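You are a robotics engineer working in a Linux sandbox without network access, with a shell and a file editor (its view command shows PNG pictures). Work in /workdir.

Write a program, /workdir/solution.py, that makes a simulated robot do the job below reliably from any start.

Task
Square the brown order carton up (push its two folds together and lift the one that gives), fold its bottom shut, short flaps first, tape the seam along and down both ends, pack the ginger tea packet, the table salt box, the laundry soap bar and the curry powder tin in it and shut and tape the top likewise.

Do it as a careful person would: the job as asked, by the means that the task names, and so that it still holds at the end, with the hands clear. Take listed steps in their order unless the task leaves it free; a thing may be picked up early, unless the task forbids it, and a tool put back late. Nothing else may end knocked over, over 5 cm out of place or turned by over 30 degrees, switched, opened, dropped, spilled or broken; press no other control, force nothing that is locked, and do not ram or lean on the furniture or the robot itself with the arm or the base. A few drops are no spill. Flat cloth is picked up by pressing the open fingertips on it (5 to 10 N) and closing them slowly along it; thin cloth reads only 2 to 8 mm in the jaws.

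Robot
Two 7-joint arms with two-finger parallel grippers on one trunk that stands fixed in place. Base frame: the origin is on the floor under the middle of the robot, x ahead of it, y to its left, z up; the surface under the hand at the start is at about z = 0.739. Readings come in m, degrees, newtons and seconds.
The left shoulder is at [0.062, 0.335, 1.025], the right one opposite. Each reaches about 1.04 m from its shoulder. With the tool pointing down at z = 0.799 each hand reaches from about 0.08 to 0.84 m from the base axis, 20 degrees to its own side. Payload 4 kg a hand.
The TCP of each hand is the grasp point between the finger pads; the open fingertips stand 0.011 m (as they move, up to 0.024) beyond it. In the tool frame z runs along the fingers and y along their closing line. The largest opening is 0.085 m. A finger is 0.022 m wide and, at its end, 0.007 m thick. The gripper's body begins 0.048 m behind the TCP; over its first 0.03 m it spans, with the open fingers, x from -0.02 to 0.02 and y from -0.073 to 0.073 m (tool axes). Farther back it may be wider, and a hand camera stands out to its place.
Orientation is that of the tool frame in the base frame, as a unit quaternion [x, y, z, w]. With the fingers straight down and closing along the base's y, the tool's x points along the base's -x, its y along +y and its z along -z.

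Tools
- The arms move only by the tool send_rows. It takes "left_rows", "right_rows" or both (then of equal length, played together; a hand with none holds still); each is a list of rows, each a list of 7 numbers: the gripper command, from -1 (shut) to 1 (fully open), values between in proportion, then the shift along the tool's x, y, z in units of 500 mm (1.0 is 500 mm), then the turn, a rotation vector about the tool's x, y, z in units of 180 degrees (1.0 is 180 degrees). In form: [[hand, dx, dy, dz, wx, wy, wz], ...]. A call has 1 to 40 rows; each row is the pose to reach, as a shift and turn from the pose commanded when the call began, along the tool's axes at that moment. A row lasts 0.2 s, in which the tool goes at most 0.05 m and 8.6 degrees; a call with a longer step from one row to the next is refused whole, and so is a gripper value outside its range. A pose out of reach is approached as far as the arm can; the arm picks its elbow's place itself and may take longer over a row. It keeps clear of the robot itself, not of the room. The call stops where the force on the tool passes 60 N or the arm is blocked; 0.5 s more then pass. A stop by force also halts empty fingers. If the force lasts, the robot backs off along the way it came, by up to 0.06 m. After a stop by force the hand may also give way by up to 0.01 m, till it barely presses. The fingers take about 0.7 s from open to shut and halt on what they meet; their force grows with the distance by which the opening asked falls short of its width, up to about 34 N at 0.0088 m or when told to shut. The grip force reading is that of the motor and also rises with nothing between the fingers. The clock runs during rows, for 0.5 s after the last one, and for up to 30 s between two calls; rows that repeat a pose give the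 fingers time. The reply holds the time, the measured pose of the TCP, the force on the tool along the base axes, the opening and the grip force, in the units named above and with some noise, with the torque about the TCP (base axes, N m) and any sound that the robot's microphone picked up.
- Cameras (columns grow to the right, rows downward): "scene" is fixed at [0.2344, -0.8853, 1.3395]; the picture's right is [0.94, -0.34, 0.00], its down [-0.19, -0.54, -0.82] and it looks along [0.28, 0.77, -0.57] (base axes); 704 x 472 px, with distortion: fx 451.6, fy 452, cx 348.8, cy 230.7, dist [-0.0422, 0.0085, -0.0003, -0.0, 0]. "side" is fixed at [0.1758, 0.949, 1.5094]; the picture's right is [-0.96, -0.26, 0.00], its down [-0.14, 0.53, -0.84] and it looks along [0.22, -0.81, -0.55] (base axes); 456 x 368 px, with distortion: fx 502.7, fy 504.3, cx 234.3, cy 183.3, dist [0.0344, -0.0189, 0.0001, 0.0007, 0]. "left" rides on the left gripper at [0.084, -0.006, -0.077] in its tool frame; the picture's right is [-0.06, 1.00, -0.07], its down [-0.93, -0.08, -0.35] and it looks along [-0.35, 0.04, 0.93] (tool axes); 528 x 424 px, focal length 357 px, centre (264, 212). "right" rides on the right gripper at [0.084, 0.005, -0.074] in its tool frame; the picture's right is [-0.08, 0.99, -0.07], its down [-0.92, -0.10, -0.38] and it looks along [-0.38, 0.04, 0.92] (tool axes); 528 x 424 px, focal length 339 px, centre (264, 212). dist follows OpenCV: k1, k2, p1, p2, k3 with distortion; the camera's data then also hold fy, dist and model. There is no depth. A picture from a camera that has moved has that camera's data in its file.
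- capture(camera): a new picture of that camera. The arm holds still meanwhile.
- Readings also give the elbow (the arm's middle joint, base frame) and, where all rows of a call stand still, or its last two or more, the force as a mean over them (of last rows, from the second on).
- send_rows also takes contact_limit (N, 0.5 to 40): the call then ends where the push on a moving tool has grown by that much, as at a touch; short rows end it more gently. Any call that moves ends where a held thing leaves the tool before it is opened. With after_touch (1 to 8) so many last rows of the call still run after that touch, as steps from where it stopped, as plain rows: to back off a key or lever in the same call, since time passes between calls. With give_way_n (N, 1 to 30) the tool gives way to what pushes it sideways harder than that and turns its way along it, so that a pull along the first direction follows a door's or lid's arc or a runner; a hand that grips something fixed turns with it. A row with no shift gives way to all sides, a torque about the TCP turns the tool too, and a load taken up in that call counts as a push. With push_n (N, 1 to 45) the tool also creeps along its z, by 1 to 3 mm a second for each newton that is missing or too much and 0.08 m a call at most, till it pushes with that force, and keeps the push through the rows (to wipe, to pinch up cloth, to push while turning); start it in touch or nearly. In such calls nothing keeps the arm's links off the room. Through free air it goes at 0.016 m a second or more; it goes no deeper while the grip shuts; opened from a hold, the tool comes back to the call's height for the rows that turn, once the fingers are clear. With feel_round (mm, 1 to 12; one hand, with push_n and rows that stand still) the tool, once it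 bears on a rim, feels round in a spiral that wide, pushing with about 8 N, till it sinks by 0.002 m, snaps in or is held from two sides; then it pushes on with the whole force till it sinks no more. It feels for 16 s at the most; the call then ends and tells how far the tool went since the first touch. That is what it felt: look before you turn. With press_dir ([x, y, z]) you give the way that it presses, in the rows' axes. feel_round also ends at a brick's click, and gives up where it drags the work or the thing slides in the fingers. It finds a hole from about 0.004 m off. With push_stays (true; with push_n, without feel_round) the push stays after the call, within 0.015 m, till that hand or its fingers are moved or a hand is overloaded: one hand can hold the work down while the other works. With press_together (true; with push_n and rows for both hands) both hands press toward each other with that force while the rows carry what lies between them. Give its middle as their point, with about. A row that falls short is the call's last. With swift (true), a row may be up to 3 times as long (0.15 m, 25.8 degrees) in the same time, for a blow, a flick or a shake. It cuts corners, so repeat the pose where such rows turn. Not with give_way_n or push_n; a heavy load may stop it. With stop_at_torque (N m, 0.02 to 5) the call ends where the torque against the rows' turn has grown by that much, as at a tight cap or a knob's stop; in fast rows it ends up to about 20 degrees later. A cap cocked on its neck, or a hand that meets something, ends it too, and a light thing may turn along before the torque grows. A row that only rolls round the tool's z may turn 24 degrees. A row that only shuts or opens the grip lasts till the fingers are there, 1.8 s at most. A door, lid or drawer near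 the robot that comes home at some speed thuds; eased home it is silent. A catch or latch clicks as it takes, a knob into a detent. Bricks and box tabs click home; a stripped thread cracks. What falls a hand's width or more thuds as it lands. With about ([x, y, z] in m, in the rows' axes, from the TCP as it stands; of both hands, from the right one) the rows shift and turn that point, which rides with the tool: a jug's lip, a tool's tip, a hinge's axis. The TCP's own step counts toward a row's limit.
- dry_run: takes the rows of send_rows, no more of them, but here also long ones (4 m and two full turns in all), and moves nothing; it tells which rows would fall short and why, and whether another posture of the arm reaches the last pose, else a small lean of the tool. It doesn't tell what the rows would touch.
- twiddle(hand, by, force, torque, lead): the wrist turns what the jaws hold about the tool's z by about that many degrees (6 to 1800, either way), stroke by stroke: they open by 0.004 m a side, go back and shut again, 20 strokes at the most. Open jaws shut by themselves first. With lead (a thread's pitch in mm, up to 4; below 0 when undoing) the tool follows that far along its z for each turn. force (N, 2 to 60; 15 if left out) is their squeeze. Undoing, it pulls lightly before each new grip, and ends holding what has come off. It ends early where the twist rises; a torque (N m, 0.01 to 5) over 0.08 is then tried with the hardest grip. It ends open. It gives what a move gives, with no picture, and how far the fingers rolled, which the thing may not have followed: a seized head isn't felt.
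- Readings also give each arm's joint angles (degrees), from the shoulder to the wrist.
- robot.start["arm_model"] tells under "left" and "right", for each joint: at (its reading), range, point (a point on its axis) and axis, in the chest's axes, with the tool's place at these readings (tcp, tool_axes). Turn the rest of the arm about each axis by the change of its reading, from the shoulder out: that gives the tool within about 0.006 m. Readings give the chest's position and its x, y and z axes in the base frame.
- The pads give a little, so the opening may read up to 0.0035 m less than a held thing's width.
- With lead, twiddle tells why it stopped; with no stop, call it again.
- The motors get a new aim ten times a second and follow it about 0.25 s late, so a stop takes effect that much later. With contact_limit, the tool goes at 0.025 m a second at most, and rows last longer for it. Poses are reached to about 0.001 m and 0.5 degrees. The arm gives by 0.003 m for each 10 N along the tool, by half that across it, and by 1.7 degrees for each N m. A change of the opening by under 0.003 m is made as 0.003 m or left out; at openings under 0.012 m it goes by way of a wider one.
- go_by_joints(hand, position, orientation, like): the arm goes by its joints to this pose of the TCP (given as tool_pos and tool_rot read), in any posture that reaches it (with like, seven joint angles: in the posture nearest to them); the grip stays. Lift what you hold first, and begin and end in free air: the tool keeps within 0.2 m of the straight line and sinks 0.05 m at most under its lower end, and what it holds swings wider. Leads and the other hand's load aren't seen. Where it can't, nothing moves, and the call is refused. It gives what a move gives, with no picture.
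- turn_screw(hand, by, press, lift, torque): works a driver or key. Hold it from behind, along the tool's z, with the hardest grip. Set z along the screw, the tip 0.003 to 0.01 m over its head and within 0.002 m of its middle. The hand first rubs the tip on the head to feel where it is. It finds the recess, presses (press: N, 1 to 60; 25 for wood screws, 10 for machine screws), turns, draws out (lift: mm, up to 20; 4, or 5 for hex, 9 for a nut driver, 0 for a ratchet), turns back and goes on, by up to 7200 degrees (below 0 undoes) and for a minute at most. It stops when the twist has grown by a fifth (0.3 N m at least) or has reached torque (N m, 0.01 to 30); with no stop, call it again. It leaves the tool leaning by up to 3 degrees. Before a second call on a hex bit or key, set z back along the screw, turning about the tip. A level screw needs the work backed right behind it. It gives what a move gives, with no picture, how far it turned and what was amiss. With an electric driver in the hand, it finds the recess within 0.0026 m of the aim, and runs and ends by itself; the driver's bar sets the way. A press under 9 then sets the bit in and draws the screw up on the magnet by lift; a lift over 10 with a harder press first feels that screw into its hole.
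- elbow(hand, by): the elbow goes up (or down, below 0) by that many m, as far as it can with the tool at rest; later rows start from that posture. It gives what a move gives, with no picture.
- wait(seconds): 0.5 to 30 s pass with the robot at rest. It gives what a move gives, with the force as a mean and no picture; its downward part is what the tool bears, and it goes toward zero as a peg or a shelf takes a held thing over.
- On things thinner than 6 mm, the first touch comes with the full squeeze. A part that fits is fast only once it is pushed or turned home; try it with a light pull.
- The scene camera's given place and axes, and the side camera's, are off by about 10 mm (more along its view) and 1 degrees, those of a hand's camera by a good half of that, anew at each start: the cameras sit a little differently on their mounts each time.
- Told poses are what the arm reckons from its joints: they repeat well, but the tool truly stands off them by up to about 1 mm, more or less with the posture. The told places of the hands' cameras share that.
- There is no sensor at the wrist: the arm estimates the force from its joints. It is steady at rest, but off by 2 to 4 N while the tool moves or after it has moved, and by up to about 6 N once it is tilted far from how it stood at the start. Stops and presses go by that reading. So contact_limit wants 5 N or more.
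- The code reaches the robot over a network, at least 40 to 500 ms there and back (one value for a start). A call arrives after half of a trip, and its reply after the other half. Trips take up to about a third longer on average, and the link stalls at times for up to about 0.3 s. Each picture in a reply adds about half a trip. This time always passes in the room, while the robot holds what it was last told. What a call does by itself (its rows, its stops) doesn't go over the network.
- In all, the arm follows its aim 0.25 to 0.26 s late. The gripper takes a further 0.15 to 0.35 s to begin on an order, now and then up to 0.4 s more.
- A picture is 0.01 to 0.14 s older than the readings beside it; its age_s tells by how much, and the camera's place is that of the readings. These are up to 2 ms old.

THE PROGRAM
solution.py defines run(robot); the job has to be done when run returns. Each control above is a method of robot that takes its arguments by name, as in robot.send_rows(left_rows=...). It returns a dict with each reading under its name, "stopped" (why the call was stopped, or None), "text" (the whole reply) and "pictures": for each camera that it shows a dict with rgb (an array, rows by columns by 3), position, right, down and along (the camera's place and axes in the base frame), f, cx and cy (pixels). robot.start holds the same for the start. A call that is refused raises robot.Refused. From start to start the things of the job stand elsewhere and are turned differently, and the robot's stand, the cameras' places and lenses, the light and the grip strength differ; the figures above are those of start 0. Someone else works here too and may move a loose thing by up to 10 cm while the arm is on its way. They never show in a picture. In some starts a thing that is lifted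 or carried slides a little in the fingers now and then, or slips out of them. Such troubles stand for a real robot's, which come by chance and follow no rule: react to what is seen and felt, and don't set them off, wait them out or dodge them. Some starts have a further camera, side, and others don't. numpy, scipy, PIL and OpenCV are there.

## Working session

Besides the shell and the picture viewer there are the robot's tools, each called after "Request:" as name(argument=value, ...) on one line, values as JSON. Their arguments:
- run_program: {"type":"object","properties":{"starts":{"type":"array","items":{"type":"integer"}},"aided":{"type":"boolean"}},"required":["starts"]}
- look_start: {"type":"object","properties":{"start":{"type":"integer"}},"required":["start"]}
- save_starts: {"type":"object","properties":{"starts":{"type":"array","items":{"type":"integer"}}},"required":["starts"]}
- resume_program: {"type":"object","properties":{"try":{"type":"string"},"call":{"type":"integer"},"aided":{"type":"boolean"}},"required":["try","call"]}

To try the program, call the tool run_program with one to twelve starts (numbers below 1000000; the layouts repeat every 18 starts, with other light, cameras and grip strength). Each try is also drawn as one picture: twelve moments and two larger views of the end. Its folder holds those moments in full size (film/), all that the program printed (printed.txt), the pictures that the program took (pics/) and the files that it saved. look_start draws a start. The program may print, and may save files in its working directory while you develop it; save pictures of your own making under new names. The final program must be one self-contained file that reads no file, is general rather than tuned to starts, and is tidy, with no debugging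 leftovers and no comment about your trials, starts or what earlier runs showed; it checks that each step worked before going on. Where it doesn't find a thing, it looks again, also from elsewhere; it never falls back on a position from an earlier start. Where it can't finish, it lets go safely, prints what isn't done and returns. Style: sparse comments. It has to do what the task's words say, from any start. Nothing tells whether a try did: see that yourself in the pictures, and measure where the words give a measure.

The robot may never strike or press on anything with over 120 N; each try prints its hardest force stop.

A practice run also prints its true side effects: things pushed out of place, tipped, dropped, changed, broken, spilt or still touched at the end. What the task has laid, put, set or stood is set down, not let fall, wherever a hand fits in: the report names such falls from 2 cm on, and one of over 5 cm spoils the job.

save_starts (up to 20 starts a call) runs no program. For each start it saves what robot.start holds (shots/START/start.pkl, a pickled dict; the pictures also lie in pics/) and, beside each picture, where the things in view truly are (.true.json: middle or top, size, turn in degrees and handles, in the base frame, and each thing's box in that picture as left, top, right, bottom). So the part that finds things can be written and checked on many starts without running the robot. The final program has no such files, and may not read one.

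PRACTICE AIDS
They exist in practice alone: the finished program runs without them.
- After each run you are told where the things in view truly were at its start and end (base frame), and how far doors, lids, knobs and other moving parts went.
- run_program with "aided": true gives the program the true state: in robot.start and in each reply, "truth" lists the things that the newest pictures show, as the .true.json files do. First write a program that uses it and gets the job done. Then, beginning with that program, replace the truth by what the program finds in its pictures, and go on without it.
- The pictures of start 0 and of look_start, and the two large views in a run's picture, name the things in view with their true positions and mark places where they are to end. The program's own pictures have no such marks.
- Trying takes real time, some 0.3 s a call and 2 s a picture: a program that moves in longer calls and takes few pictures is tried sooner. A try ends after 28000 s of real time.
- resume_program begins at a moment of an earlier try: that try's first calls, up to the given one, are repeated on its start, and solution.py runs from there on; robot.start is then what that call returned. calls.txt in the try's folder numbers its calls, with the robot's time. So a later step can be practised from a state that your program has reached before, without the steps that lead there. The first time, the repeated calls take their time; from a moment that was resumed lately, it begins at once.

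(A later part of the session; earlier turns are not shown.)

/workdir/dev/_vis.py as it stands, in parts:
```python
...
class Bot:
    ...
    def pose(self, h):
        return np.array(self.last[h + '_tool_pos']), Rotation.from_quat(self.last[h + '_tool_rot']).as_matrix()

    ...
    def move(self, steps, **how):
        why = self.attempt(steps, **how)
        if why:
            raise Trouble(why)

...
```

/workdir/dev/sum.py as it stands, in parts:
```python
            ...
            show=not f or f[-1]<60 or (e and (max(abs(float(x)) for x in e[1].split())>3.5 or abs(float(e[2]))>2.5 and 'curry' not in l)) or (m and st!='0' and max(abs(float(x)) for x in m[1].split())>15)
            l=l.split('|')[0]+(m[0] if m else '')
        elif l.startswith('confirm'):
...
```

Request:
run_program(starts=[185,187], aided=true)

```text
start 185: the program ran to its end; ended at 1185 s after 424 calls; force stops 0; side effects: none; picture: runs/044_start185/film.png
truly, at the start (base frame, m): ginger tea packet middle [0.41, 0.251, 0.748], turned 75.0 degrees; brown order carton inside top [0.331, -0.136, 0.809], turned -92.0 degrees; table salt box middle [0.355, 0.041, 0.75], turned 12.0 degrees; laundry soap bar middle [0.481, 0.03, 0.747], turned 22.0 degrees; curry powder tin middle [0.458, 0.099, 0.751], turned 11.0 degrees; brown order carton back top flap middle [0.459, -0.29, 0.741], turned to 0.0 degrees (shut 90.0, open 0.0); brown order carton right top flap middle [0.454, -0.32, 0.735], turned to -0.0 degrees (shut 90.0, open 0.0); brown order carton back wall middle [0.37, -0.287, 0.741], turned to 178.0 degrees (shut 90.0, open 0.0); brown order carton right wall middle [0.369, -0.318, 0.735], turned to 2.0 degrees (shut 90.0, open 0.0);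 carton leaflet middle [0.715, -0.126, 0.863], turned -99.0 degrees; brown order carton front top flap middle [0.464, -0.141, 0.732], turned to 0.0 degrees (shut 90.0, open 0.0); red tape gun middle [0.42, -0.593, 0.759], turned 15.0 degrees; brown order carton left top flap middle [0.461, -0.11, 0.739], turned to 0.0 degrees (shut 90.0, open 0.0); brown order carton right bottom flap middle [0.284, -0.314, 0.735], turned to -0.0 degrees (shut 90.0, open 0.0); brown order carton back bottom flap middle [0.281, -0.284, 0.741], turned to 0.0 degrees (shut 90.0, open 0.0); brown order carton left wall middle [0.376, -0.107, 0.739], turned to 2.0 degrees (shut 90.0, open 0.0)
truly, at the end (base frame, m): brown order carton middle [0.389, -0.053, 0.783], turned 33.0 degrees; ginger tea packet middle [0.401, -0.135, 0.755], turned 123.0 degrees; brown order carton inside top [0.431, -0.117, 0.738], turned 33.0 degrees; table salt box middle [0.402, -0.142, 0.793], turned -57.0 degrees; laundry soap bar middle [0.467, -0.096, 0.754], turned -57.0 degrees; curry powder tin middle [0.465, -0.094, 0.792], turned 42.0 degrees; brown order carton right top flap middle [0.492, -0.079, 0.83], turned to 90.0 degrees (shut 90.0, open 0.0); brown order carton front top flap middle [0.41, -0.085, 0.833], turned to 90.3 degrees (shut 90.0, open 0.0); brown order carton back top flap middle [0.457, -0.146, 0.833], turned to 90.2 degrees (shut 90.0, open 0.0); brown order carton left top flap middle [0.375, -0.151, 0.83], turned to 90.0 degrees (shut 90.0, open 0.0); brown order carton right wall middle [0.523, -0.057, 0.783], turned to 87.4 degrees (shut 90.0, open 0.0); brown order carton back wall middle [0.478, -0.178, 0.783], turned to 92.6 degrees (shut 90.0, open 0.0); brown order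 carton left wall middle [0.344, -0.174, 0.783], turned to 87.4 degrees (shut 90.0, open 0.0); brown order carton right bottom flap middle [0.492, -0.079, 0.736], turned to 89.7 degrees (shut 90.0, open 0.0); brown order carton left bottom flap middle [0.375, -0.151, 0.736], turned to 89.7 degrees (shut 90.0, open 0.0); brown order carton front bottom flap middle [0.41, -0.085, 0.732], turned to 90.0 degrees (shut 90.0, open 0.0)
truly, parts that move: brown order carton back top flap turns from 90 (shut) to 0 (open) degrees: 0 at the start, -80.7 to 90.3 on the way, 90.2 at the end; brown order carton right top flap turns from 90 (shut) to 0 (open) degrees: -0 at the start, -2.8 to 96.5 on the way, 90 at the end; brown order carton back wall turns from 90 (shut) to 0 (open) degrees: 178 at the start, 45.9 to 178 on the way, 92.6 at the end; brown order carton right wall turns from 90 (shut) to 0 (open) degrees: 2 at the start, 2 to 134.1 on the way, 87.4 at the end; brown order carton front top flap turns from 90 (shut) to 0 (open) degrees: 0 at the start, -79.4 to 90.4 on the way, 90.3 at the end; brown order carton left top flap turns from 90 (shut) to 0 (open) degrees: 0 at the start, -1.5 to 90.6 on the way, 90 at the end; brown order carton right bottom flap turns from 90 (shut) to 0 (open) degrees: -0 at the start, -0.1 to 93 on the way, 89.7 at the end; brown order carton back bottom flap turns from 90 (shut) to 0 (open) degrees: 0 at the start, -1.7 to 90.3 on the way, 90 at the end
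reached 12 end setbacks 2

start 187: the program ran to its end; ended at 1186 s after 410 calls; force stops 0; side effects: none; picture: runs/044_start187/film.png
truly, at the start (base frame, m): brown order carton middle [0.705, -0.191, 0.746], turned -84.0 degrees; ginger tea packet middle [0.674, 0.065, 0.762], turned -55.0 degrees; brown order carton inside top [0.66, -0.195, 0.823], turned -84.0 degrees; table salt box middle [0.537, -0.019, 0.764], turned 150.0 degrees; laundry soap bar middle [0.547, 0.211, 0.761], turned 70.0 degrees; curry powder tin middle [0.438, -0.111, 0.765], turned 37.0 degrees; brown order carton back bottom flap middle [0.631, -0.349, 0.755], turned to 0.0 degrees (shut 90.0, open 0.0); brown order carton right bottom flap middle [0.638, -0.378, 0.749], turned to -0.0 degrees (shut 90.0, open 0.0); brown order carton front bottom flap middle [0.616, -0.2, 0.746], turned to 0.0 degrees (shut 90.0, open 0.0); brown order carton left bottom flap middle [0.617, -0.169, 0.753], turned to 0.0 degrees (shut 90.0, open 0.0); brown order carton back wall middle [0.719, -0.34, 0.755], turned to 178.0 degrees (shut 90.0, open 0.0); brown order carton right wall middle [0.722, -0.37, 0.749], turned to 2.0 degrees (shut 90.0, open 0.0); brown order carton left wall middle [0.702, -0.161, 0.753], turned to 2.0 degrees (shut 90.0, open 0.0); brown order carton back top flap middle [0.808, -0.331, 0.755], turned to 0.0 degrees (shut 90.0, open 0.0); brown order carton right top flap middle [0.807, -0.362, 0.749], turned to -0.0 degrees (shut 90.0, open 0.0); brown order carton front top flap middle [0.793, -0.182, 0.746], turned to 0.0 degrees (shut 90.0, open 0.0)
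truly, at the end (base frame, m): brown order carton middle [0.477, -0.068, 0.797], turned 18.0 degrees; ginger tea packet middle [0.469, -0.153, 0.809], turned -73.0 degrees; brown order carton inside top [0.5, -0.141, 0.752], turned 18.0 degrees; table salt box middle [0.468, -0.151, 0.771], turned 108.0 degrees; laundry soap bar middle [0.54, -0.132, 0.768], turned 108.0 degrees; curry powder tin middle [0.542, -0.129, 0.806], turned 45.0 degrees; brown order carton front top flap middle [0.489, -0.104, 0.847], turned to 90.3 degrees (shut 90.0, open 0.0); brown order carton back top flap middle [0.518, -0.176, 0.847], turned to 90.3 degrees (shut 90.0, open 0.0); brown order carton left top flap middle [0.437, -0.16, 0.844], turned to 90.0 degrees (shut 90.0, open 0.0); brown order carton right top flap middle [0.569, -0.121, 0.844], turned to 90.0 degrees (shut 90.0, open 0.0); brown order carton back wall middle [0.53, -0.212, 0.797], turned to 92.5 degrees (shut 90.0, open 0.0); brown order carton left wall middle [0.402, -0.173, 0.797], turned to 87.5 degrees (shut 90.0, open 0.0); brown order carton right wall middle [0.605, -0.108, 0.797], turned to 87.5 degrees (shut 90.0, open 0.0); brown order carton left bottom flap middle [0.437, -0.16, 0.75], turned to 89.7 degrees (shut 90.0, open 0.0); brown order carton front bottom flap middle [0.489, -0.104, 0.746], turned to 90.0 degrees (shut 90.0, open 0.0); brown order carton back bottom flap middle [0.518, -0.176, 0.746], turned to 90.0 degrees (shut 90.0, open 0.0)
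truly, parts that move: brown order carton back bottom flap turns from 90 (shut) to 0 (open) degrees: 0 at the start, -0.8 to 90.3 on the way, 90 at the end; brown order carton right bottom flap turns from 90 (shut) to 0 (open) degrees: -0 at the start, -0.1 to 90 on the way, 89.7 at the end; brown order carton front bottom flap turns from 90 (shut) to 0 (open) degrees: 0 at the start, -0.8 to 90.3 on the way, 90 at the end; brown order carton left bottom flap turns from 90 (shut) to 0 (open) degrees: 0 at the start, -0.1 to 99.3 on the way, 89.7 at the end; brown order carton back wall turns from 90 (shut) to 0 (open) degrees: 178 at the start, 47.4 to 178 on the way, 92.5 at the end; brown order carton right wall turns from 90 (shut) to 0 (open) degrees: 2 at the start, 2 to 132.6 on the way, 87.5 at the end; brown order carton left wall turns from 90 (shut) to 0 (open) degrees: 2 at the start, 2 to 132.6 on the way, 87.5 at the end; brown order carton back top flap turns from 90 (shut) to 0 (open) degrees: 0 at the start, -79.8 to 90.3 on the way, 90.3 at the end
reached 12 end setbacks 1
```

```bash
cd /workdir && dev/sum.py
```

```text
## 044_start185 layout 5
[0] find 32 s88 f83 s91 f81 carton lea err [-20.3 4.3 -1.8] dy0.9 None
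[0] find 50 s101 s96 curry powd err [3.7 -1.9 -0.8] dy-11.0 None
[0] station [0.44 -0.11 0.749] 215 70 flat [0.372 -0.213 0.736] in the way 3
[1] find 75 s92 curry powd err [2.7 -3.9 -0.8] dy-11.0 moved [-1. -2.] 0moved [-1. -2.] 0
[1] 78 177s pick:take, pace=0.015, contact |l F[-1 0 2] gap64 g0 d[0 0 14] stopped in row 6 (left hand): CONTACT
[1] Setback: stopped in row 6 (left hand): CONTACT
[1] find 92 s97 s91 curry powd err [-2.3 -2.9 -0.8] dy-17.0 moved [60. 12.] 0moved [60. 12.] 0
[1] Setback: the curry powder tin has moved
[1] confirm 109 laundry so f71/6
[1] find 119 s92 curry powd err [4.7 -0.9 -0.8] dy-17.0 moved [7. 2.] 0moved [7. 2.] 0
[6] best fold_long_flaps motion [(1269, ('left', 35, 1))] lS1253q4=135@1/13
[6] !! way fold_long_flaps 1457 lS1250q7=166@10/12
[6] 203 510s fold_long_flaps:folding, pace=0.012, hold |l F[-4 7 32] gap0 g32 d[-1 -2 16]
[6] find 212 s59 f70 brown orde err [-3.1 -0.9 -1.4] dy0.2 corner 88.9 folds [90. 90. 0. 0.] moved [1. -19.] 4
[7] find 257 s92 s85 f70 f27 brown orde err [-2.3 2. -9.9] dy-37.2 corner 84.2 folds [90. 90. 0. 0.] moved [-1. 1.] 1
[10] confirm 340 laundry so f54/6
[10] 346 956s put:bot.attempt(raised(place, -0.001), |l F[-1 1 0] gap46 g20 d[1 1 18] stopped in row 21 (left hand): CONTACT
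[10] 365 1008s put:bot.attempt(raised(place, -0.001), |l F[-1 1 2] gap49 g20 d[0 -2 5] stopped in row 17 (left hand): CONTACT
[11] best fold_long_flaps motion [(1828, ('left', 35, 1))] lS1762q4=143@1/13
   felt -10.8 0.8 0.4 tape rrr rrr rrrrrr rr S rrrr rrrr rrrrrr rr S time 1184s
## 044_start187 layout 7
[0] find 34 s84 s89 s76 s84 f97 f19 f78 ginger tea err [-0.2 3.6 -0. ] dy0.6 None
[0] find 40 s75 s110 curry powd err [3.7 2.8 -0. ] dy-37.0 None
[0] station [0.5 -0.14 0.764] 200 80 flat [0.713 -0.266 0.75 ] in the way 3
[1] find 47 s89 s76 s83 f97 f46 f79 ginger tea err [0.1 3.7 -0. ] dy0.6 moved [0. 0.] 0moved [0. 0.] 0
[3] find 118 s92 s91 s74 s74 f55 f36 f37 f28 brown orde at [0.514 -0.158 0.823] y91 moved [-0. -8.] 0moved [-0. -8.] 0
[4] 121 285s tumble:travel go_by_joints |l F[-5 -8 0] gap85 g0 q[-16 48 -32 122 -107 44 35]
[7] !! way view 100239 lS100007q6=97@0/29
[7] find 207 s95 s81 f75 f34 brown orde err [-0.3 -0.3 -6.8] dy-32.0 corner 86.5 folds [90. 90. 0. 0.] moved [3. -1.] 0
[7] !! way view 100242 lS100000q6=94@28/29
[11] Setback: the tape does not stick
   felt 4.0 0.5 -0.6 tape rrrr rrr rrrrrr r r S rrrr rrrr rrrrrr rr S time 1185s
```

```bash
cd /workdir && cat > l.sh <<'E'
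#!/bin/bash
# l.sh run from to : log lines between two calls
d=$(ls -d runs/*$1* | tail -1); awk -v a=$2 -v b=$3 '/^[0-9]+ /{n=$1} n>=a && n<=b' $d/log.txt | sed 's/bot.move(//; s/, pace.*  |l/ |l/; s/, pace.*  |r/ |r/; s/the force on the tool changed by as much as was asked.*got/CONTACT/; s/  */ /g; s/brown orde//; s/\[ /[/g; s/; the commanded pose.*one//' | cut -c1-${W:-200}
E
chmod +x l.sh; sed -i "s/l=l.split('|')\[0\]+(m\[0\] if m else '')/l=l.split('|')[0]+(m[0] if m and '|' in l else ''); show=show and 'carton lea err' not in l and not (st=='7' and f[-1]>=60 and abs(float(e[2]) if e else 0)>9)/" dev/sum.py; ./l.sh 044_start185 75 80;  ./l.sh 044_start185 195 209; ./l.sh 044_start185 335 348; ./l.sh 044_start187 119 122; grep -n -B12 Setback runs/044_start187/log.txt | sed 's/  */ /g' | cut -c1-200
```

```text
76 172s pick:travel |l F[-1 0 1] gap64 g0 q[-7 41 -48 101 27 48 50] 
 confirm 77 curry powd s86
78 177s pick:take |l F[-1 0 2] gap64 g0 d[0 0 14] q[-2 48 -40 105 33 36 46] stopped in row 6 (left hand): CONTACT 
Setback: stopped in row 6 (left hand): CONTACT
79 179s withdraw:bot.attempt({h: (p + (Z - R[:, 2]) |l F[-1 1 -1] gap64 g0 
80 182s withdraw:travel |l F[-3 0 1] gap85 g0 q[-3 21 -34 52 16 88 -5] 
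195 488s fold_short_flaps:travel |r F[-1 -1 -1] gap85 g0 q[27 32 6 65 -11 84 -76] 
196 490s fold_short_flaps:near) |l F[-1 1 3] gap0 g34 |r F[0 1 2] gap85 g0 
197 494s fold_short_flaps:folding |l F[-4 0 8] gap0 g34 d[-1 -3 4] |r F[4 4 11] gap87 g2 d[5 2 8] 
198 496s fold_short_flaps:bot.insist(folding[-1], hold=8) |l F[-3 -2 7] gap0 g34 d[0 -2 4] |r F[4 2 2] gap85 g0 d[3 0 3] 
199 498s fold_short_flaps:only('left', gone)) |l F[0 0 1] gap0 g34 
200 499s fold_short_flaps:bot.insist({'right': folding[-1][' |r F[0 1 1] gap86 g0 d[0 -1 2] 
 best fold_long_flaps motion [(1269, ('left', 35, 1))] lS1253q4=135@1/13
 !! way fold_long_flaps 1457 lS1250q7=166@10/12
201 503s fold_long_flaps:travel |l F[-2 -1 1] gap0 g34 q[-34 40 -115 126 66 53 125] 
202 504s fold_long_flaps:near) |l F[-2 1 1] gap0 g34 
203 510s fold_long_flaps:folding |l F[-4 7 32] gap0 g32 d[-1 -2 16] 
204 513s fold_long_flaps:{'right': shifted(bot.aim |r F[1 1 -1] gap85 g0 
 best fold_long_flaps motion [(0, ('right', 25, 1))] 
205 515s fold_long_flaps:travel |r F[-1 0 0] gap0 g34 q[1 37 10 63 -24 98 -46] 
206 516s fold_long_flaps:near) |r F[-1 1 1] gap0 g34 
207 522s fold_long_flaps:folding |r F[-2 -4 23] gap0 g32 d[1 -1 11] 
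208 526s fold_long_flaps:[{'left': shifted(bot.aim |l F[0 6 18] gap0 g31 d[2 -1 12] 
209 528s fold_long_flaps:{'right': shifted(bot.aim |r F[0 0 -1] gap0 g34 
335 920s pack:travel |l F[-2 0 1] gap85 g0 q[-16 40 -12 85 -20 65 120] 
336 921s pack:travel |l F[-2 0 1] gap85 g0 q[-16 40 -12 85 -20 64 120] 
 find 337 s92 s76 s78 f92 f21 f52 laundry so err [-2.4 -0.6 -0.1] dy-0.1 moved [-0. 1.] 0
 best transfer motion [(12, ('left', 0, 0, -56))] 
338 927s transfer:travel |r F[1 0 -1] gap85 g0 q[-19 22 -14 44 11 98 -11] 
339 933s pick:travel |l F[0 1 2] gap60 g0 q[33 40 36 95 -28 55 -31] 
 confirm 340 laundry so f54/6
341 938s pick:take |l F[-1 0 2] gap60 g0 
342 939s pick:bot.grip(**{h: squeeze}) |l F[-1 0 2] gap46 g20 
343 942s pick:raised(take, 0.07) |l F[-1 0 -2] gap46 g20 
344 947s put:travel |l F[-2 1 0] gap46 g20 q[53 42 16 59 -11 80 17] 
345 948s put:travel |l F[-1 0 -1] gap46 g20 q[53 42 16 58 -10 81 17] 
346 956s put:bot.attempt(raised(place, -0.001), |l F[-1 1 0] gap46 g20 d[1 1 18] q[52 52 13 74 -13 55 20] stopped in row 21 (left hand): CONTACT 
347 958s put:bot.grip(**{h: opening}) |l F[0 0 2] gap54 g0 
348 961s put:raised(place, height), pa |l F[-1 0 -1] gap54 g0 d[-2 0 0] 
119 275s tumble:travel |r F[3 -2 -2] gap85 g0 q[-42 65 -7 97 -62 88 51] 
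120 281s tumble:travel |l F[-5 -6 2] gap85 g0 q[-38 100 -88 121 -56 -24 17] 
121 285s tumble:travel go_by_joints |l F[-5 -8 0] gap85 g0 q[-16 48 -32 122 -107 44 35] 
122 286s tumble:travel |l F[-5 -6 2] gap85 g0 q[-14 55 -29 121 -111 47 45] 
368-345 981s pick:bot.move(raised(take, 0.07), pace= |r F[ 2 -1 -6] gap22 g34 
369-346 986s roll_tape:travel |r F[ 2 -1 -6] gap22 g34 q[-12 67 -27 38 -52 99 -71] 
370-347 987s roll_tape:travel |r F[ 3 0 -6] gap22 g34 q[-12 67 -27 39 -52 99 -71] 
371-348 989s roll_tape:bot.move(only('right', near), pace |r F[ 3 -1 -7] gap22 g33 
372-349 998s roll_tape:lay(only('right', stick + start), |r F[ 6 -1 5] gap22 g35 d[0 0 6] 
373-350 1001s tape:bot.move([{'right': shifted(bot.ai |r F[ 3 -1 -6] gap22 g34 
374-351 1003s tape:bot.move({'left': shifted(bot.aim[ |l F[-3 -2 -1] gap0 g27 
375-352 1009s put:travel |r F[ 1 -1 -5] gap22 g34 q[-34 64 -21 40 12 72 47] 
376-353 1010s put:travel |r F[ 1 -1 -4] gap22 g34 q[-34 64 -21 41 12 71 47] 
377-354 1013s put:bot.attempt(raised(place, -0.001), |r F[ 1 -2 2] gap22 g34 d[1 0 2] 
378-355 1015s put:bot.grip(**{h: opening}) |r F[ 1 -1 0] gap50 g0 
379-356 1017s put:bot.move(raised(place, height), pa |r F[ 1 -2 -4] gap50 g0 
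380:Setback: the tape does not stick
```

View /workdir/runs/044_start187/film.png

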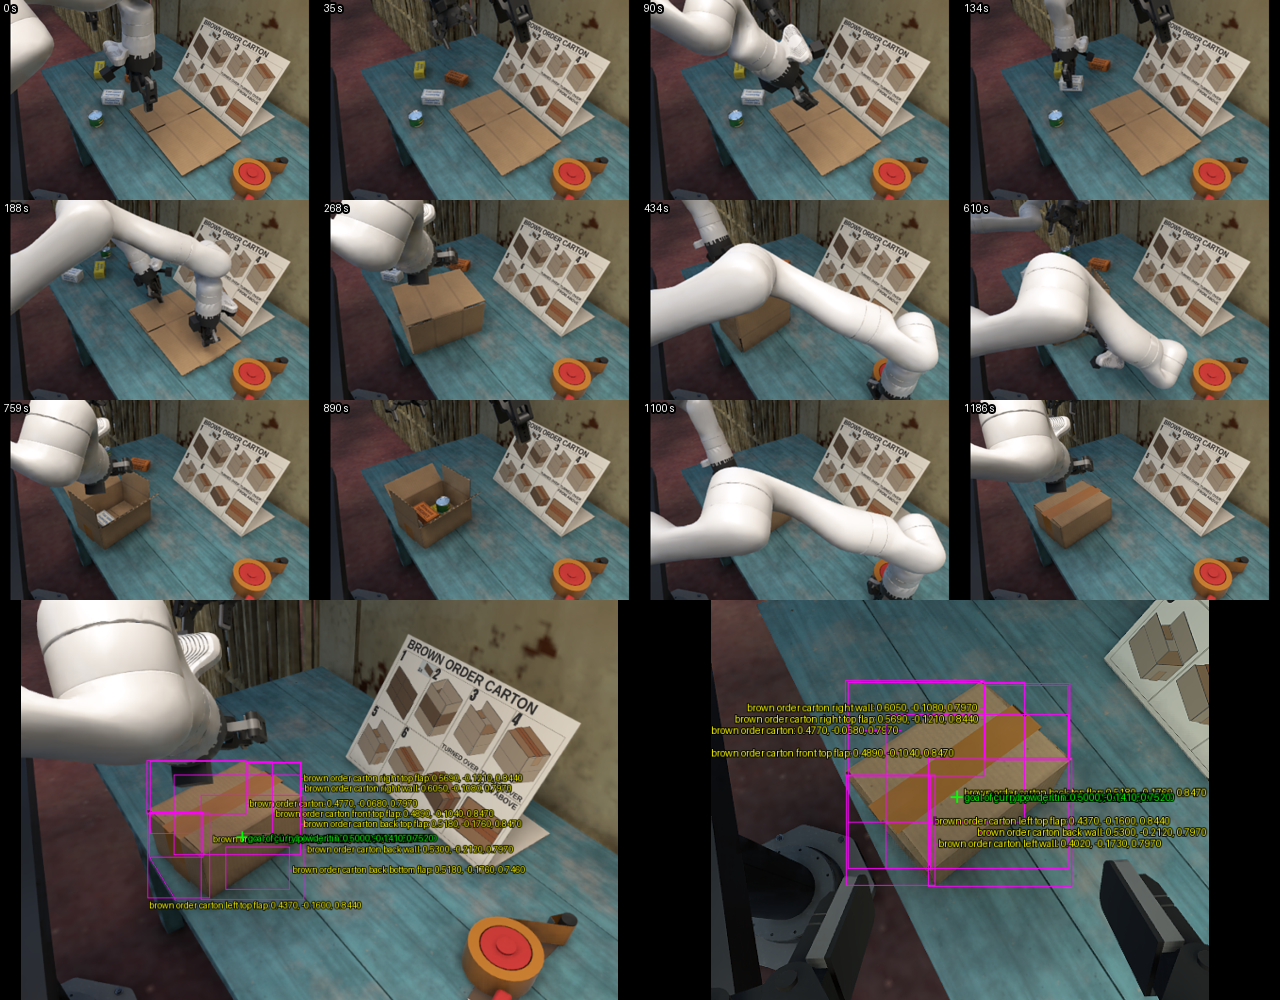

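```bash
cd /workdir && wc src/* dev/hook.py && cat src/a_geo.py
```

```text
  270  1493 10523 src/a_geo.py
  179  1164  9323 src/b_bot.py
  357  2303 18939 src/c_eyes.py
  548  3015 27235 src/d_job.py
  204  1050  9238 dev/hook.py
 1558  9025 75258 total
"""Erects, tapes, packs and seals the order carton. Lengths are in metres, angles in degrees."""
import contextlib
import itertools
import math
import re

import cv2
import numpy as np
from scipy.optimize import least_squares
from scipy.spatial.transform import Rotation

X, Y, Z = np.eye(3)
HANDS = ('left', 'right')
OPEN = 0.085
WIDE, SHUT = dict.fromkeys(HANDS, OPEN), dict.fromkeys(HANDS, 0.0)

# Carton, measured from its middle to the middle of the board.
HALF_LENGTH, HALF_WIDTH = 0.107, 0.077
SHORT_HINGE, LONG_HINGE = 0.0468, 0.0507
FLAP, SKIN = 0.075, 0.002
FLAT_MIDDLE, FLAT_TOP = 0.0065, {'left': 0.0097, 'right': 0.0132}

GOODS = {
    'ginger tea packet': (0.095, 0.050, 0.036),
    'table salt box': (0.085, 0.052, 0.040),
    'laundry soap bar': (0.100, 0.046, 0.034),
    'curry powder tin': (0.050, 0.050, 0.042),
}
TIN = 'curry powder tin'
CARTON, GUN, LEAFLET = 'brown order carton', 'red tape gun', 'carton leaflet'

# Tape gun in its own axes: x to the nose, y to the side of the roll, z off the steel plate.
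GUN_SIZE = (0.307, 0.125, 0.058)
HANDLE = np.array([-0.044, -0.018, 0.0])
GUN_GRIP = (-0.087, -0.018, 0.0), (0.132, 0.020, 0.030)
ROLL = np.array([0.036, 0.009, 0.0])
HUB, HUB_RADIUS = ROLL + Z * 0.025, 0.037
ROLLER, ROLLER_RADIUS = np.array([0.1415, -0.050, 0.0]), 0.012
GUN_SPHERES = [(0.036, 0.009, 0, 0.056), (0.13, -0.04, 0, 0.03), (0.09, -0.03, 0, 0.035), (-0.135, -0.018, 0, 0.022),
               (-0.09, -0.018, 0, 0.022)]

HANDY = np.array([0.50, -0.14])     # where both hands work best
WORK_AREA = (0.30, 0.50, 0.4)
OFF_TABLE = {'left': 0.0016, 'right': 0.006}    # of the fingertips, as they push the folds
STANCES = (5, 15, 25, 35, 45), (0, 90, -90)     # leans and rolls of a hand that presses on the flat carton
TRIES = 5
TAB = 0.045                         # tape down each end
# How far the hands aim past a surface; the give of the arms turns that into a push.
DRAG, CLAMP, HOLD_DOWN, WALL_PRESS, TOP_PRESS = 0.006, 0.005, 0.011, 0.008, 0.004
BUMP = 10                           # newtons


class Trouble(Exception):
    pass


def require(condition, problem):
    if not condition:
        raise Trouble(problem)


def unit(v):
    v = np.asarray(v, float)
    return v / np.linalg.norm(v)


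def cos_sin(deg):
    return math.cos(math.radians(deg)), math.sin(math.radians(deg))


def swung(a, b, deg):
    c, s = cos_sin(deg)
    return a * c + b * s


def turn(axis, deg):
    return cv2.Rodrigues(unit(axis) * math.radians(deg))[0]


def heading(v):
    return math.degrees(math.atan2(v[1], v[0]))


def wrap(deg, period=360):
    return (deg + period / 2) % period - period / 2


def frame(z, x):
    z = unit(z)
    x = unit(x - z * np.dot(x, z))
    return np.column_stack([x, np.cross(z, x), z])


def angle(a, b):
    return math.degrees(math.acos(np.clip((np.trace(a.T @ b) - 1) / 2, -1, 1)))


def within(a, b, slack):
    return np.linalg.norm(a[0] - b[0]) < slack and angle(a[1], b[1]) < 400 * slack


def blend(a, b, s):
    twist = Rotation.from_matrix(a[1].T @ b[1]).as_rotvec()
    return a[0] + s * (b[0] - a[0]), a[1] @ cv2.Rodrigues(s * twist)[0]


def shifted(pose, by):
    return pose[0] + by, pose[1]


def carried(pose, about, to, R):
    return to + R @ (pose[0] - about), R @ pose[1]


def by_hand(steps):
    steps = steps if isinstance(steps, list) else [steps]
    return {h: [step[h] for step in steps] for h in steps[0]}


def raised(step, by):
    return {h: shifted(pose, Z * by) for h, pose in step.items()}


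def only(hand, steps):
    return [{hand: step[hand]} for step in steps]


def other(hand):
    return HANDS[hand == 'left']


def tip_length(gap):
    return float(np.interp(gap, [0, 0.03, 0.05, 0.07, OPEN], [0.024, 0.0232, 0.0212, 0.0168, 0.011]))


def touching(R, point, *normals, gap=0.0, finger=0):
    """Tool pose at which the fingertips (or the one on that side of the tool) touch planes through a point."""
    thick = 0.0035 if finger else gap / 2 + 0.007
    stand_off = sum(n * (abs(R[:, 0] @ n) * 0.011 + abs(R[:, 1] @ n) * thick) for n in normals)
    return point + stand_off - R @ [0, finger * (gap / 2 + thick), tip_length(gap)], R


def on_flap(R, hinge, out, fold, reach, **fingers):
    """Tool pose that holds an upright flap folded that far, away from the side `out`."""
    normal = swung(out, Z, fold)
    return touching(R, hinge + swung(Z, -out, fold) * reach + normal * SKIN, normal, **fingers)


def twists(name):
    return range(0, 360, 20 if name == TIN else 180)


def gun_grasp(slope):
    """Pose of the tool in the gun's axes, and the gun's spheres in the tool's."""
    R = frame(swung(X, -Z, slope), X)
    return (HANDLE, R), [(*(R.T @ (np.array(p) - HANDLE)), radius) for *p, radius in GUN_SPHERES]


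class Box:
    def __init__(self, centre, R, size):
        self.centre, self.R, self.half = np.array(centre, float), R, np.array(size) / 2

    def but(self, **changes):
        return Box(**{'centre': self.centre, 'R': self.R, 'size': 2 * self.half, **changes})

    def spine(self):
        return self.centre + np.outer((-1, 0, 1), self.R[:, 0] * (self.half[0] - self.half[1]))

    def distance(self, points):
        q = np.abs((points - self.centre) @ self.R) - self.half
        return np.linalg.norm(np.maximum(q, 0), axis=-1) + np.minimum(q.max(-1), 0)


class Carton(Box):
    """Axes: along the seam, across it, bottom to top. folds: of the (short, long) flaps at the bottom and the top."""

    def __init__(self, centre, R, corner=90, folds=((0, 0), (0, 0))):
        self.corner, self.folds, self.upper = corner, folds, int(R[2, 2] > 0.5)
        super().__init__(centre, R, 2 * np.abs(self.panels()).max((0, 1)) + 2 * SKIN)

    def but(self, **changes):
        return Carton(**{'centre': self.centre, 'R': self.R, 'corner': self.corner, 'folds': self.folds, **changes})

    def folded(self, *upper):
        return self.but(folds=[upper if end == self.upper else fold for end, fold in enumerate(self.folds)])

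    def lean(self):
        """How far the upper long flaps are folded in."""
        return self.folds[self.upper][1]

    def top(self):
        return self.centre + Z * (LONG_HINGE + SKIN)

    def panels(self):
        length, width = X * (HALF_LENGTH - SKIN), swung(-X, Y, self.corner) * (HALF_WIDTH - SKIN)
        quads = []
        for kind, (middle, half, hinge) in enumerate([(length, width, SHORT_HINGE), (width, -length, LONG_HINGE)]):
            inward = unit(np.cross(Z, half))
            middle = middle - inward * SKIN
            spans = [(-Z * hinge, Z * hinge)]
            spans += [(end * hinge, end * hinge + swung(end, inward, fold[kind]) * FLAP)
                      for end, fold in zip((-Z, Z), self.folds)]
            quads += [[middle + a - half, middle + a + half, middle + b + half, middle + b - half] for a, b in spans]
        return np.concatenate([quads, np.array(quads) * [-1, -1, 1]])


class Arm:
    """Shoulder, elbow and wrist model of one arm, to tell how well it reaches a chain of poses."""
    SWIVELS = np.arange(-40, 91, 10)
    LIMITS = np.array([175, 126, 175, 145, 175, 117, 175.0])

    def __init__(self, hand, start):
        model = start['arm_model'][hand]
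        points = np.array(model['point']) + start['chest position']
        self.side = 1 if hand == 'left' else -1
        self.shoulder = np.r_[points[0, :2], points[1, 2]]
        self.upper = np.linalg.norm(points[3] - points[1])
        self.fore = np.linalg.norm(points[5] - points[3])
        self.hand = np.linalg.norm(np.array(model['tcp']) - model['point'][5])

    def orientation(self, q):
        s = self.side
        return (turn(Z, -s * q[0]) @ turn(Y, q[1]) @ turn(Z, s * q[2]) @ turn(Y, q[3])
                @ turn(Z, s * q[4]) @ turn(Y, q[5]) @ turn(Z, s * q[6] + 180))

    def postures(self, poses):
        """Joint angles, elbow places and degrees of room for each pose and each swivel of the elbow."""
        def euler(M):
            return np.degrees([np.arctan2(M[..., 1, 2], M[..., 0, 2]), np.arccos(np.clip(M[..., 2, 2], -1, 1)),
                               np.arctan2(M[..., 2, 1], -M[..., 2, 0])])

        def units(v):
            return v / np.linalg.norm(v, axis=-1, keepdims=True)

        a, b, s = self.upper, self.fore, self.side
        R = np.array([pose[1] for pose in poses])[:, None]
        wrist = np.array([pose[0] for pose in poses])[:, None] - self.hand * R[..., 2] - self.shoulder
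        reach = np.linalg.norm(wrist, axis=-1, keepdims=True)
        n, span = wrist / reach, np.clip(reach, a - b + 0.002, a + b - 0.002)
        along = (a * a - b * b + span ** 2) / (2 * span)
        up = units(Z - n * n[..., 2:])
        swivel = np.radians(self.SWIVELS)[None, :, None]
        elbow = n * along + np.sqrt(a * a - along ** 2) * (np.cos(swivel) * up + np.sin(swivel) * s * np.cross(up, n))
        upper, fore = elbow / a, (n * span - elbow) / b
        axis = units(np.cross(upper, fore))
        q1, q2, q3 = euler(np.stack([np.cross(axis, upper), axis, upper], -1))
        q5, q6, q7 = euler(np.stack([np.cross(axis, fore), axis, fore], -2) @ (R * [-1, -1, 1]))
        q4 = np.degrees(np.arccos(np.clip((upper * fore).sum(-1), -1, 1)))
        q = np.stack([-s * q1, q2, s * q3, q4, s * q5, q6, s * q7], -1)
        room = np.minimum((self.LIMITS - np.abs(q)).min(-1), (a + b - reach[..., 0]) * 500)
        forward = np.degrees(np.arccos(n[..., 2]) - np.arccos(along[..., 0] / a))
        return q, elbow + self.shoulder, np.minimum(np.minimum(room, q6 - 8), forward + 10)

    def plan(self, poses, now=None):
        """Cost, joint angles and elbow places of the chain of postures that keeps most room."""
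        q, elbow, room = self.postures(poses)
        own = (np.maximum(0, 22 - room) ** 2 + 500 * np.maximum(0, 5 - room) + 0.03 * (self.SWIVELS - 20) ** 2
               + 1e5 * np.maximum(0, self.shoulder[2] + 0.02 - elbow[..., 2]) ** 2)
        cost = own[0] + (0 if now is None else 1e5 * (np.abs(q[0] - now).max(1) > 130))
        links = []
        for k in range(1, len(poses)):
            jump = np.abs(q[k][:, None] - q[k - 1][None]).max(2)
            total = cost[None] + 0.01 * jump ** 2 + 1e5 * (jump > 130)
            links.append(total.argmin(1))
            cost = own[k] + total.min(1)
        chain = [int(cost.argmin())]
        for link in reversed(links):
            chain.insert(0, int(link[chain[0]]))
        pick = np.arange(len(poses)), chain
        return own[pick].max() + 1e5 * (cost.min() - own[pick].sum() >= 1e5), q[pick], elbow[pick]
```

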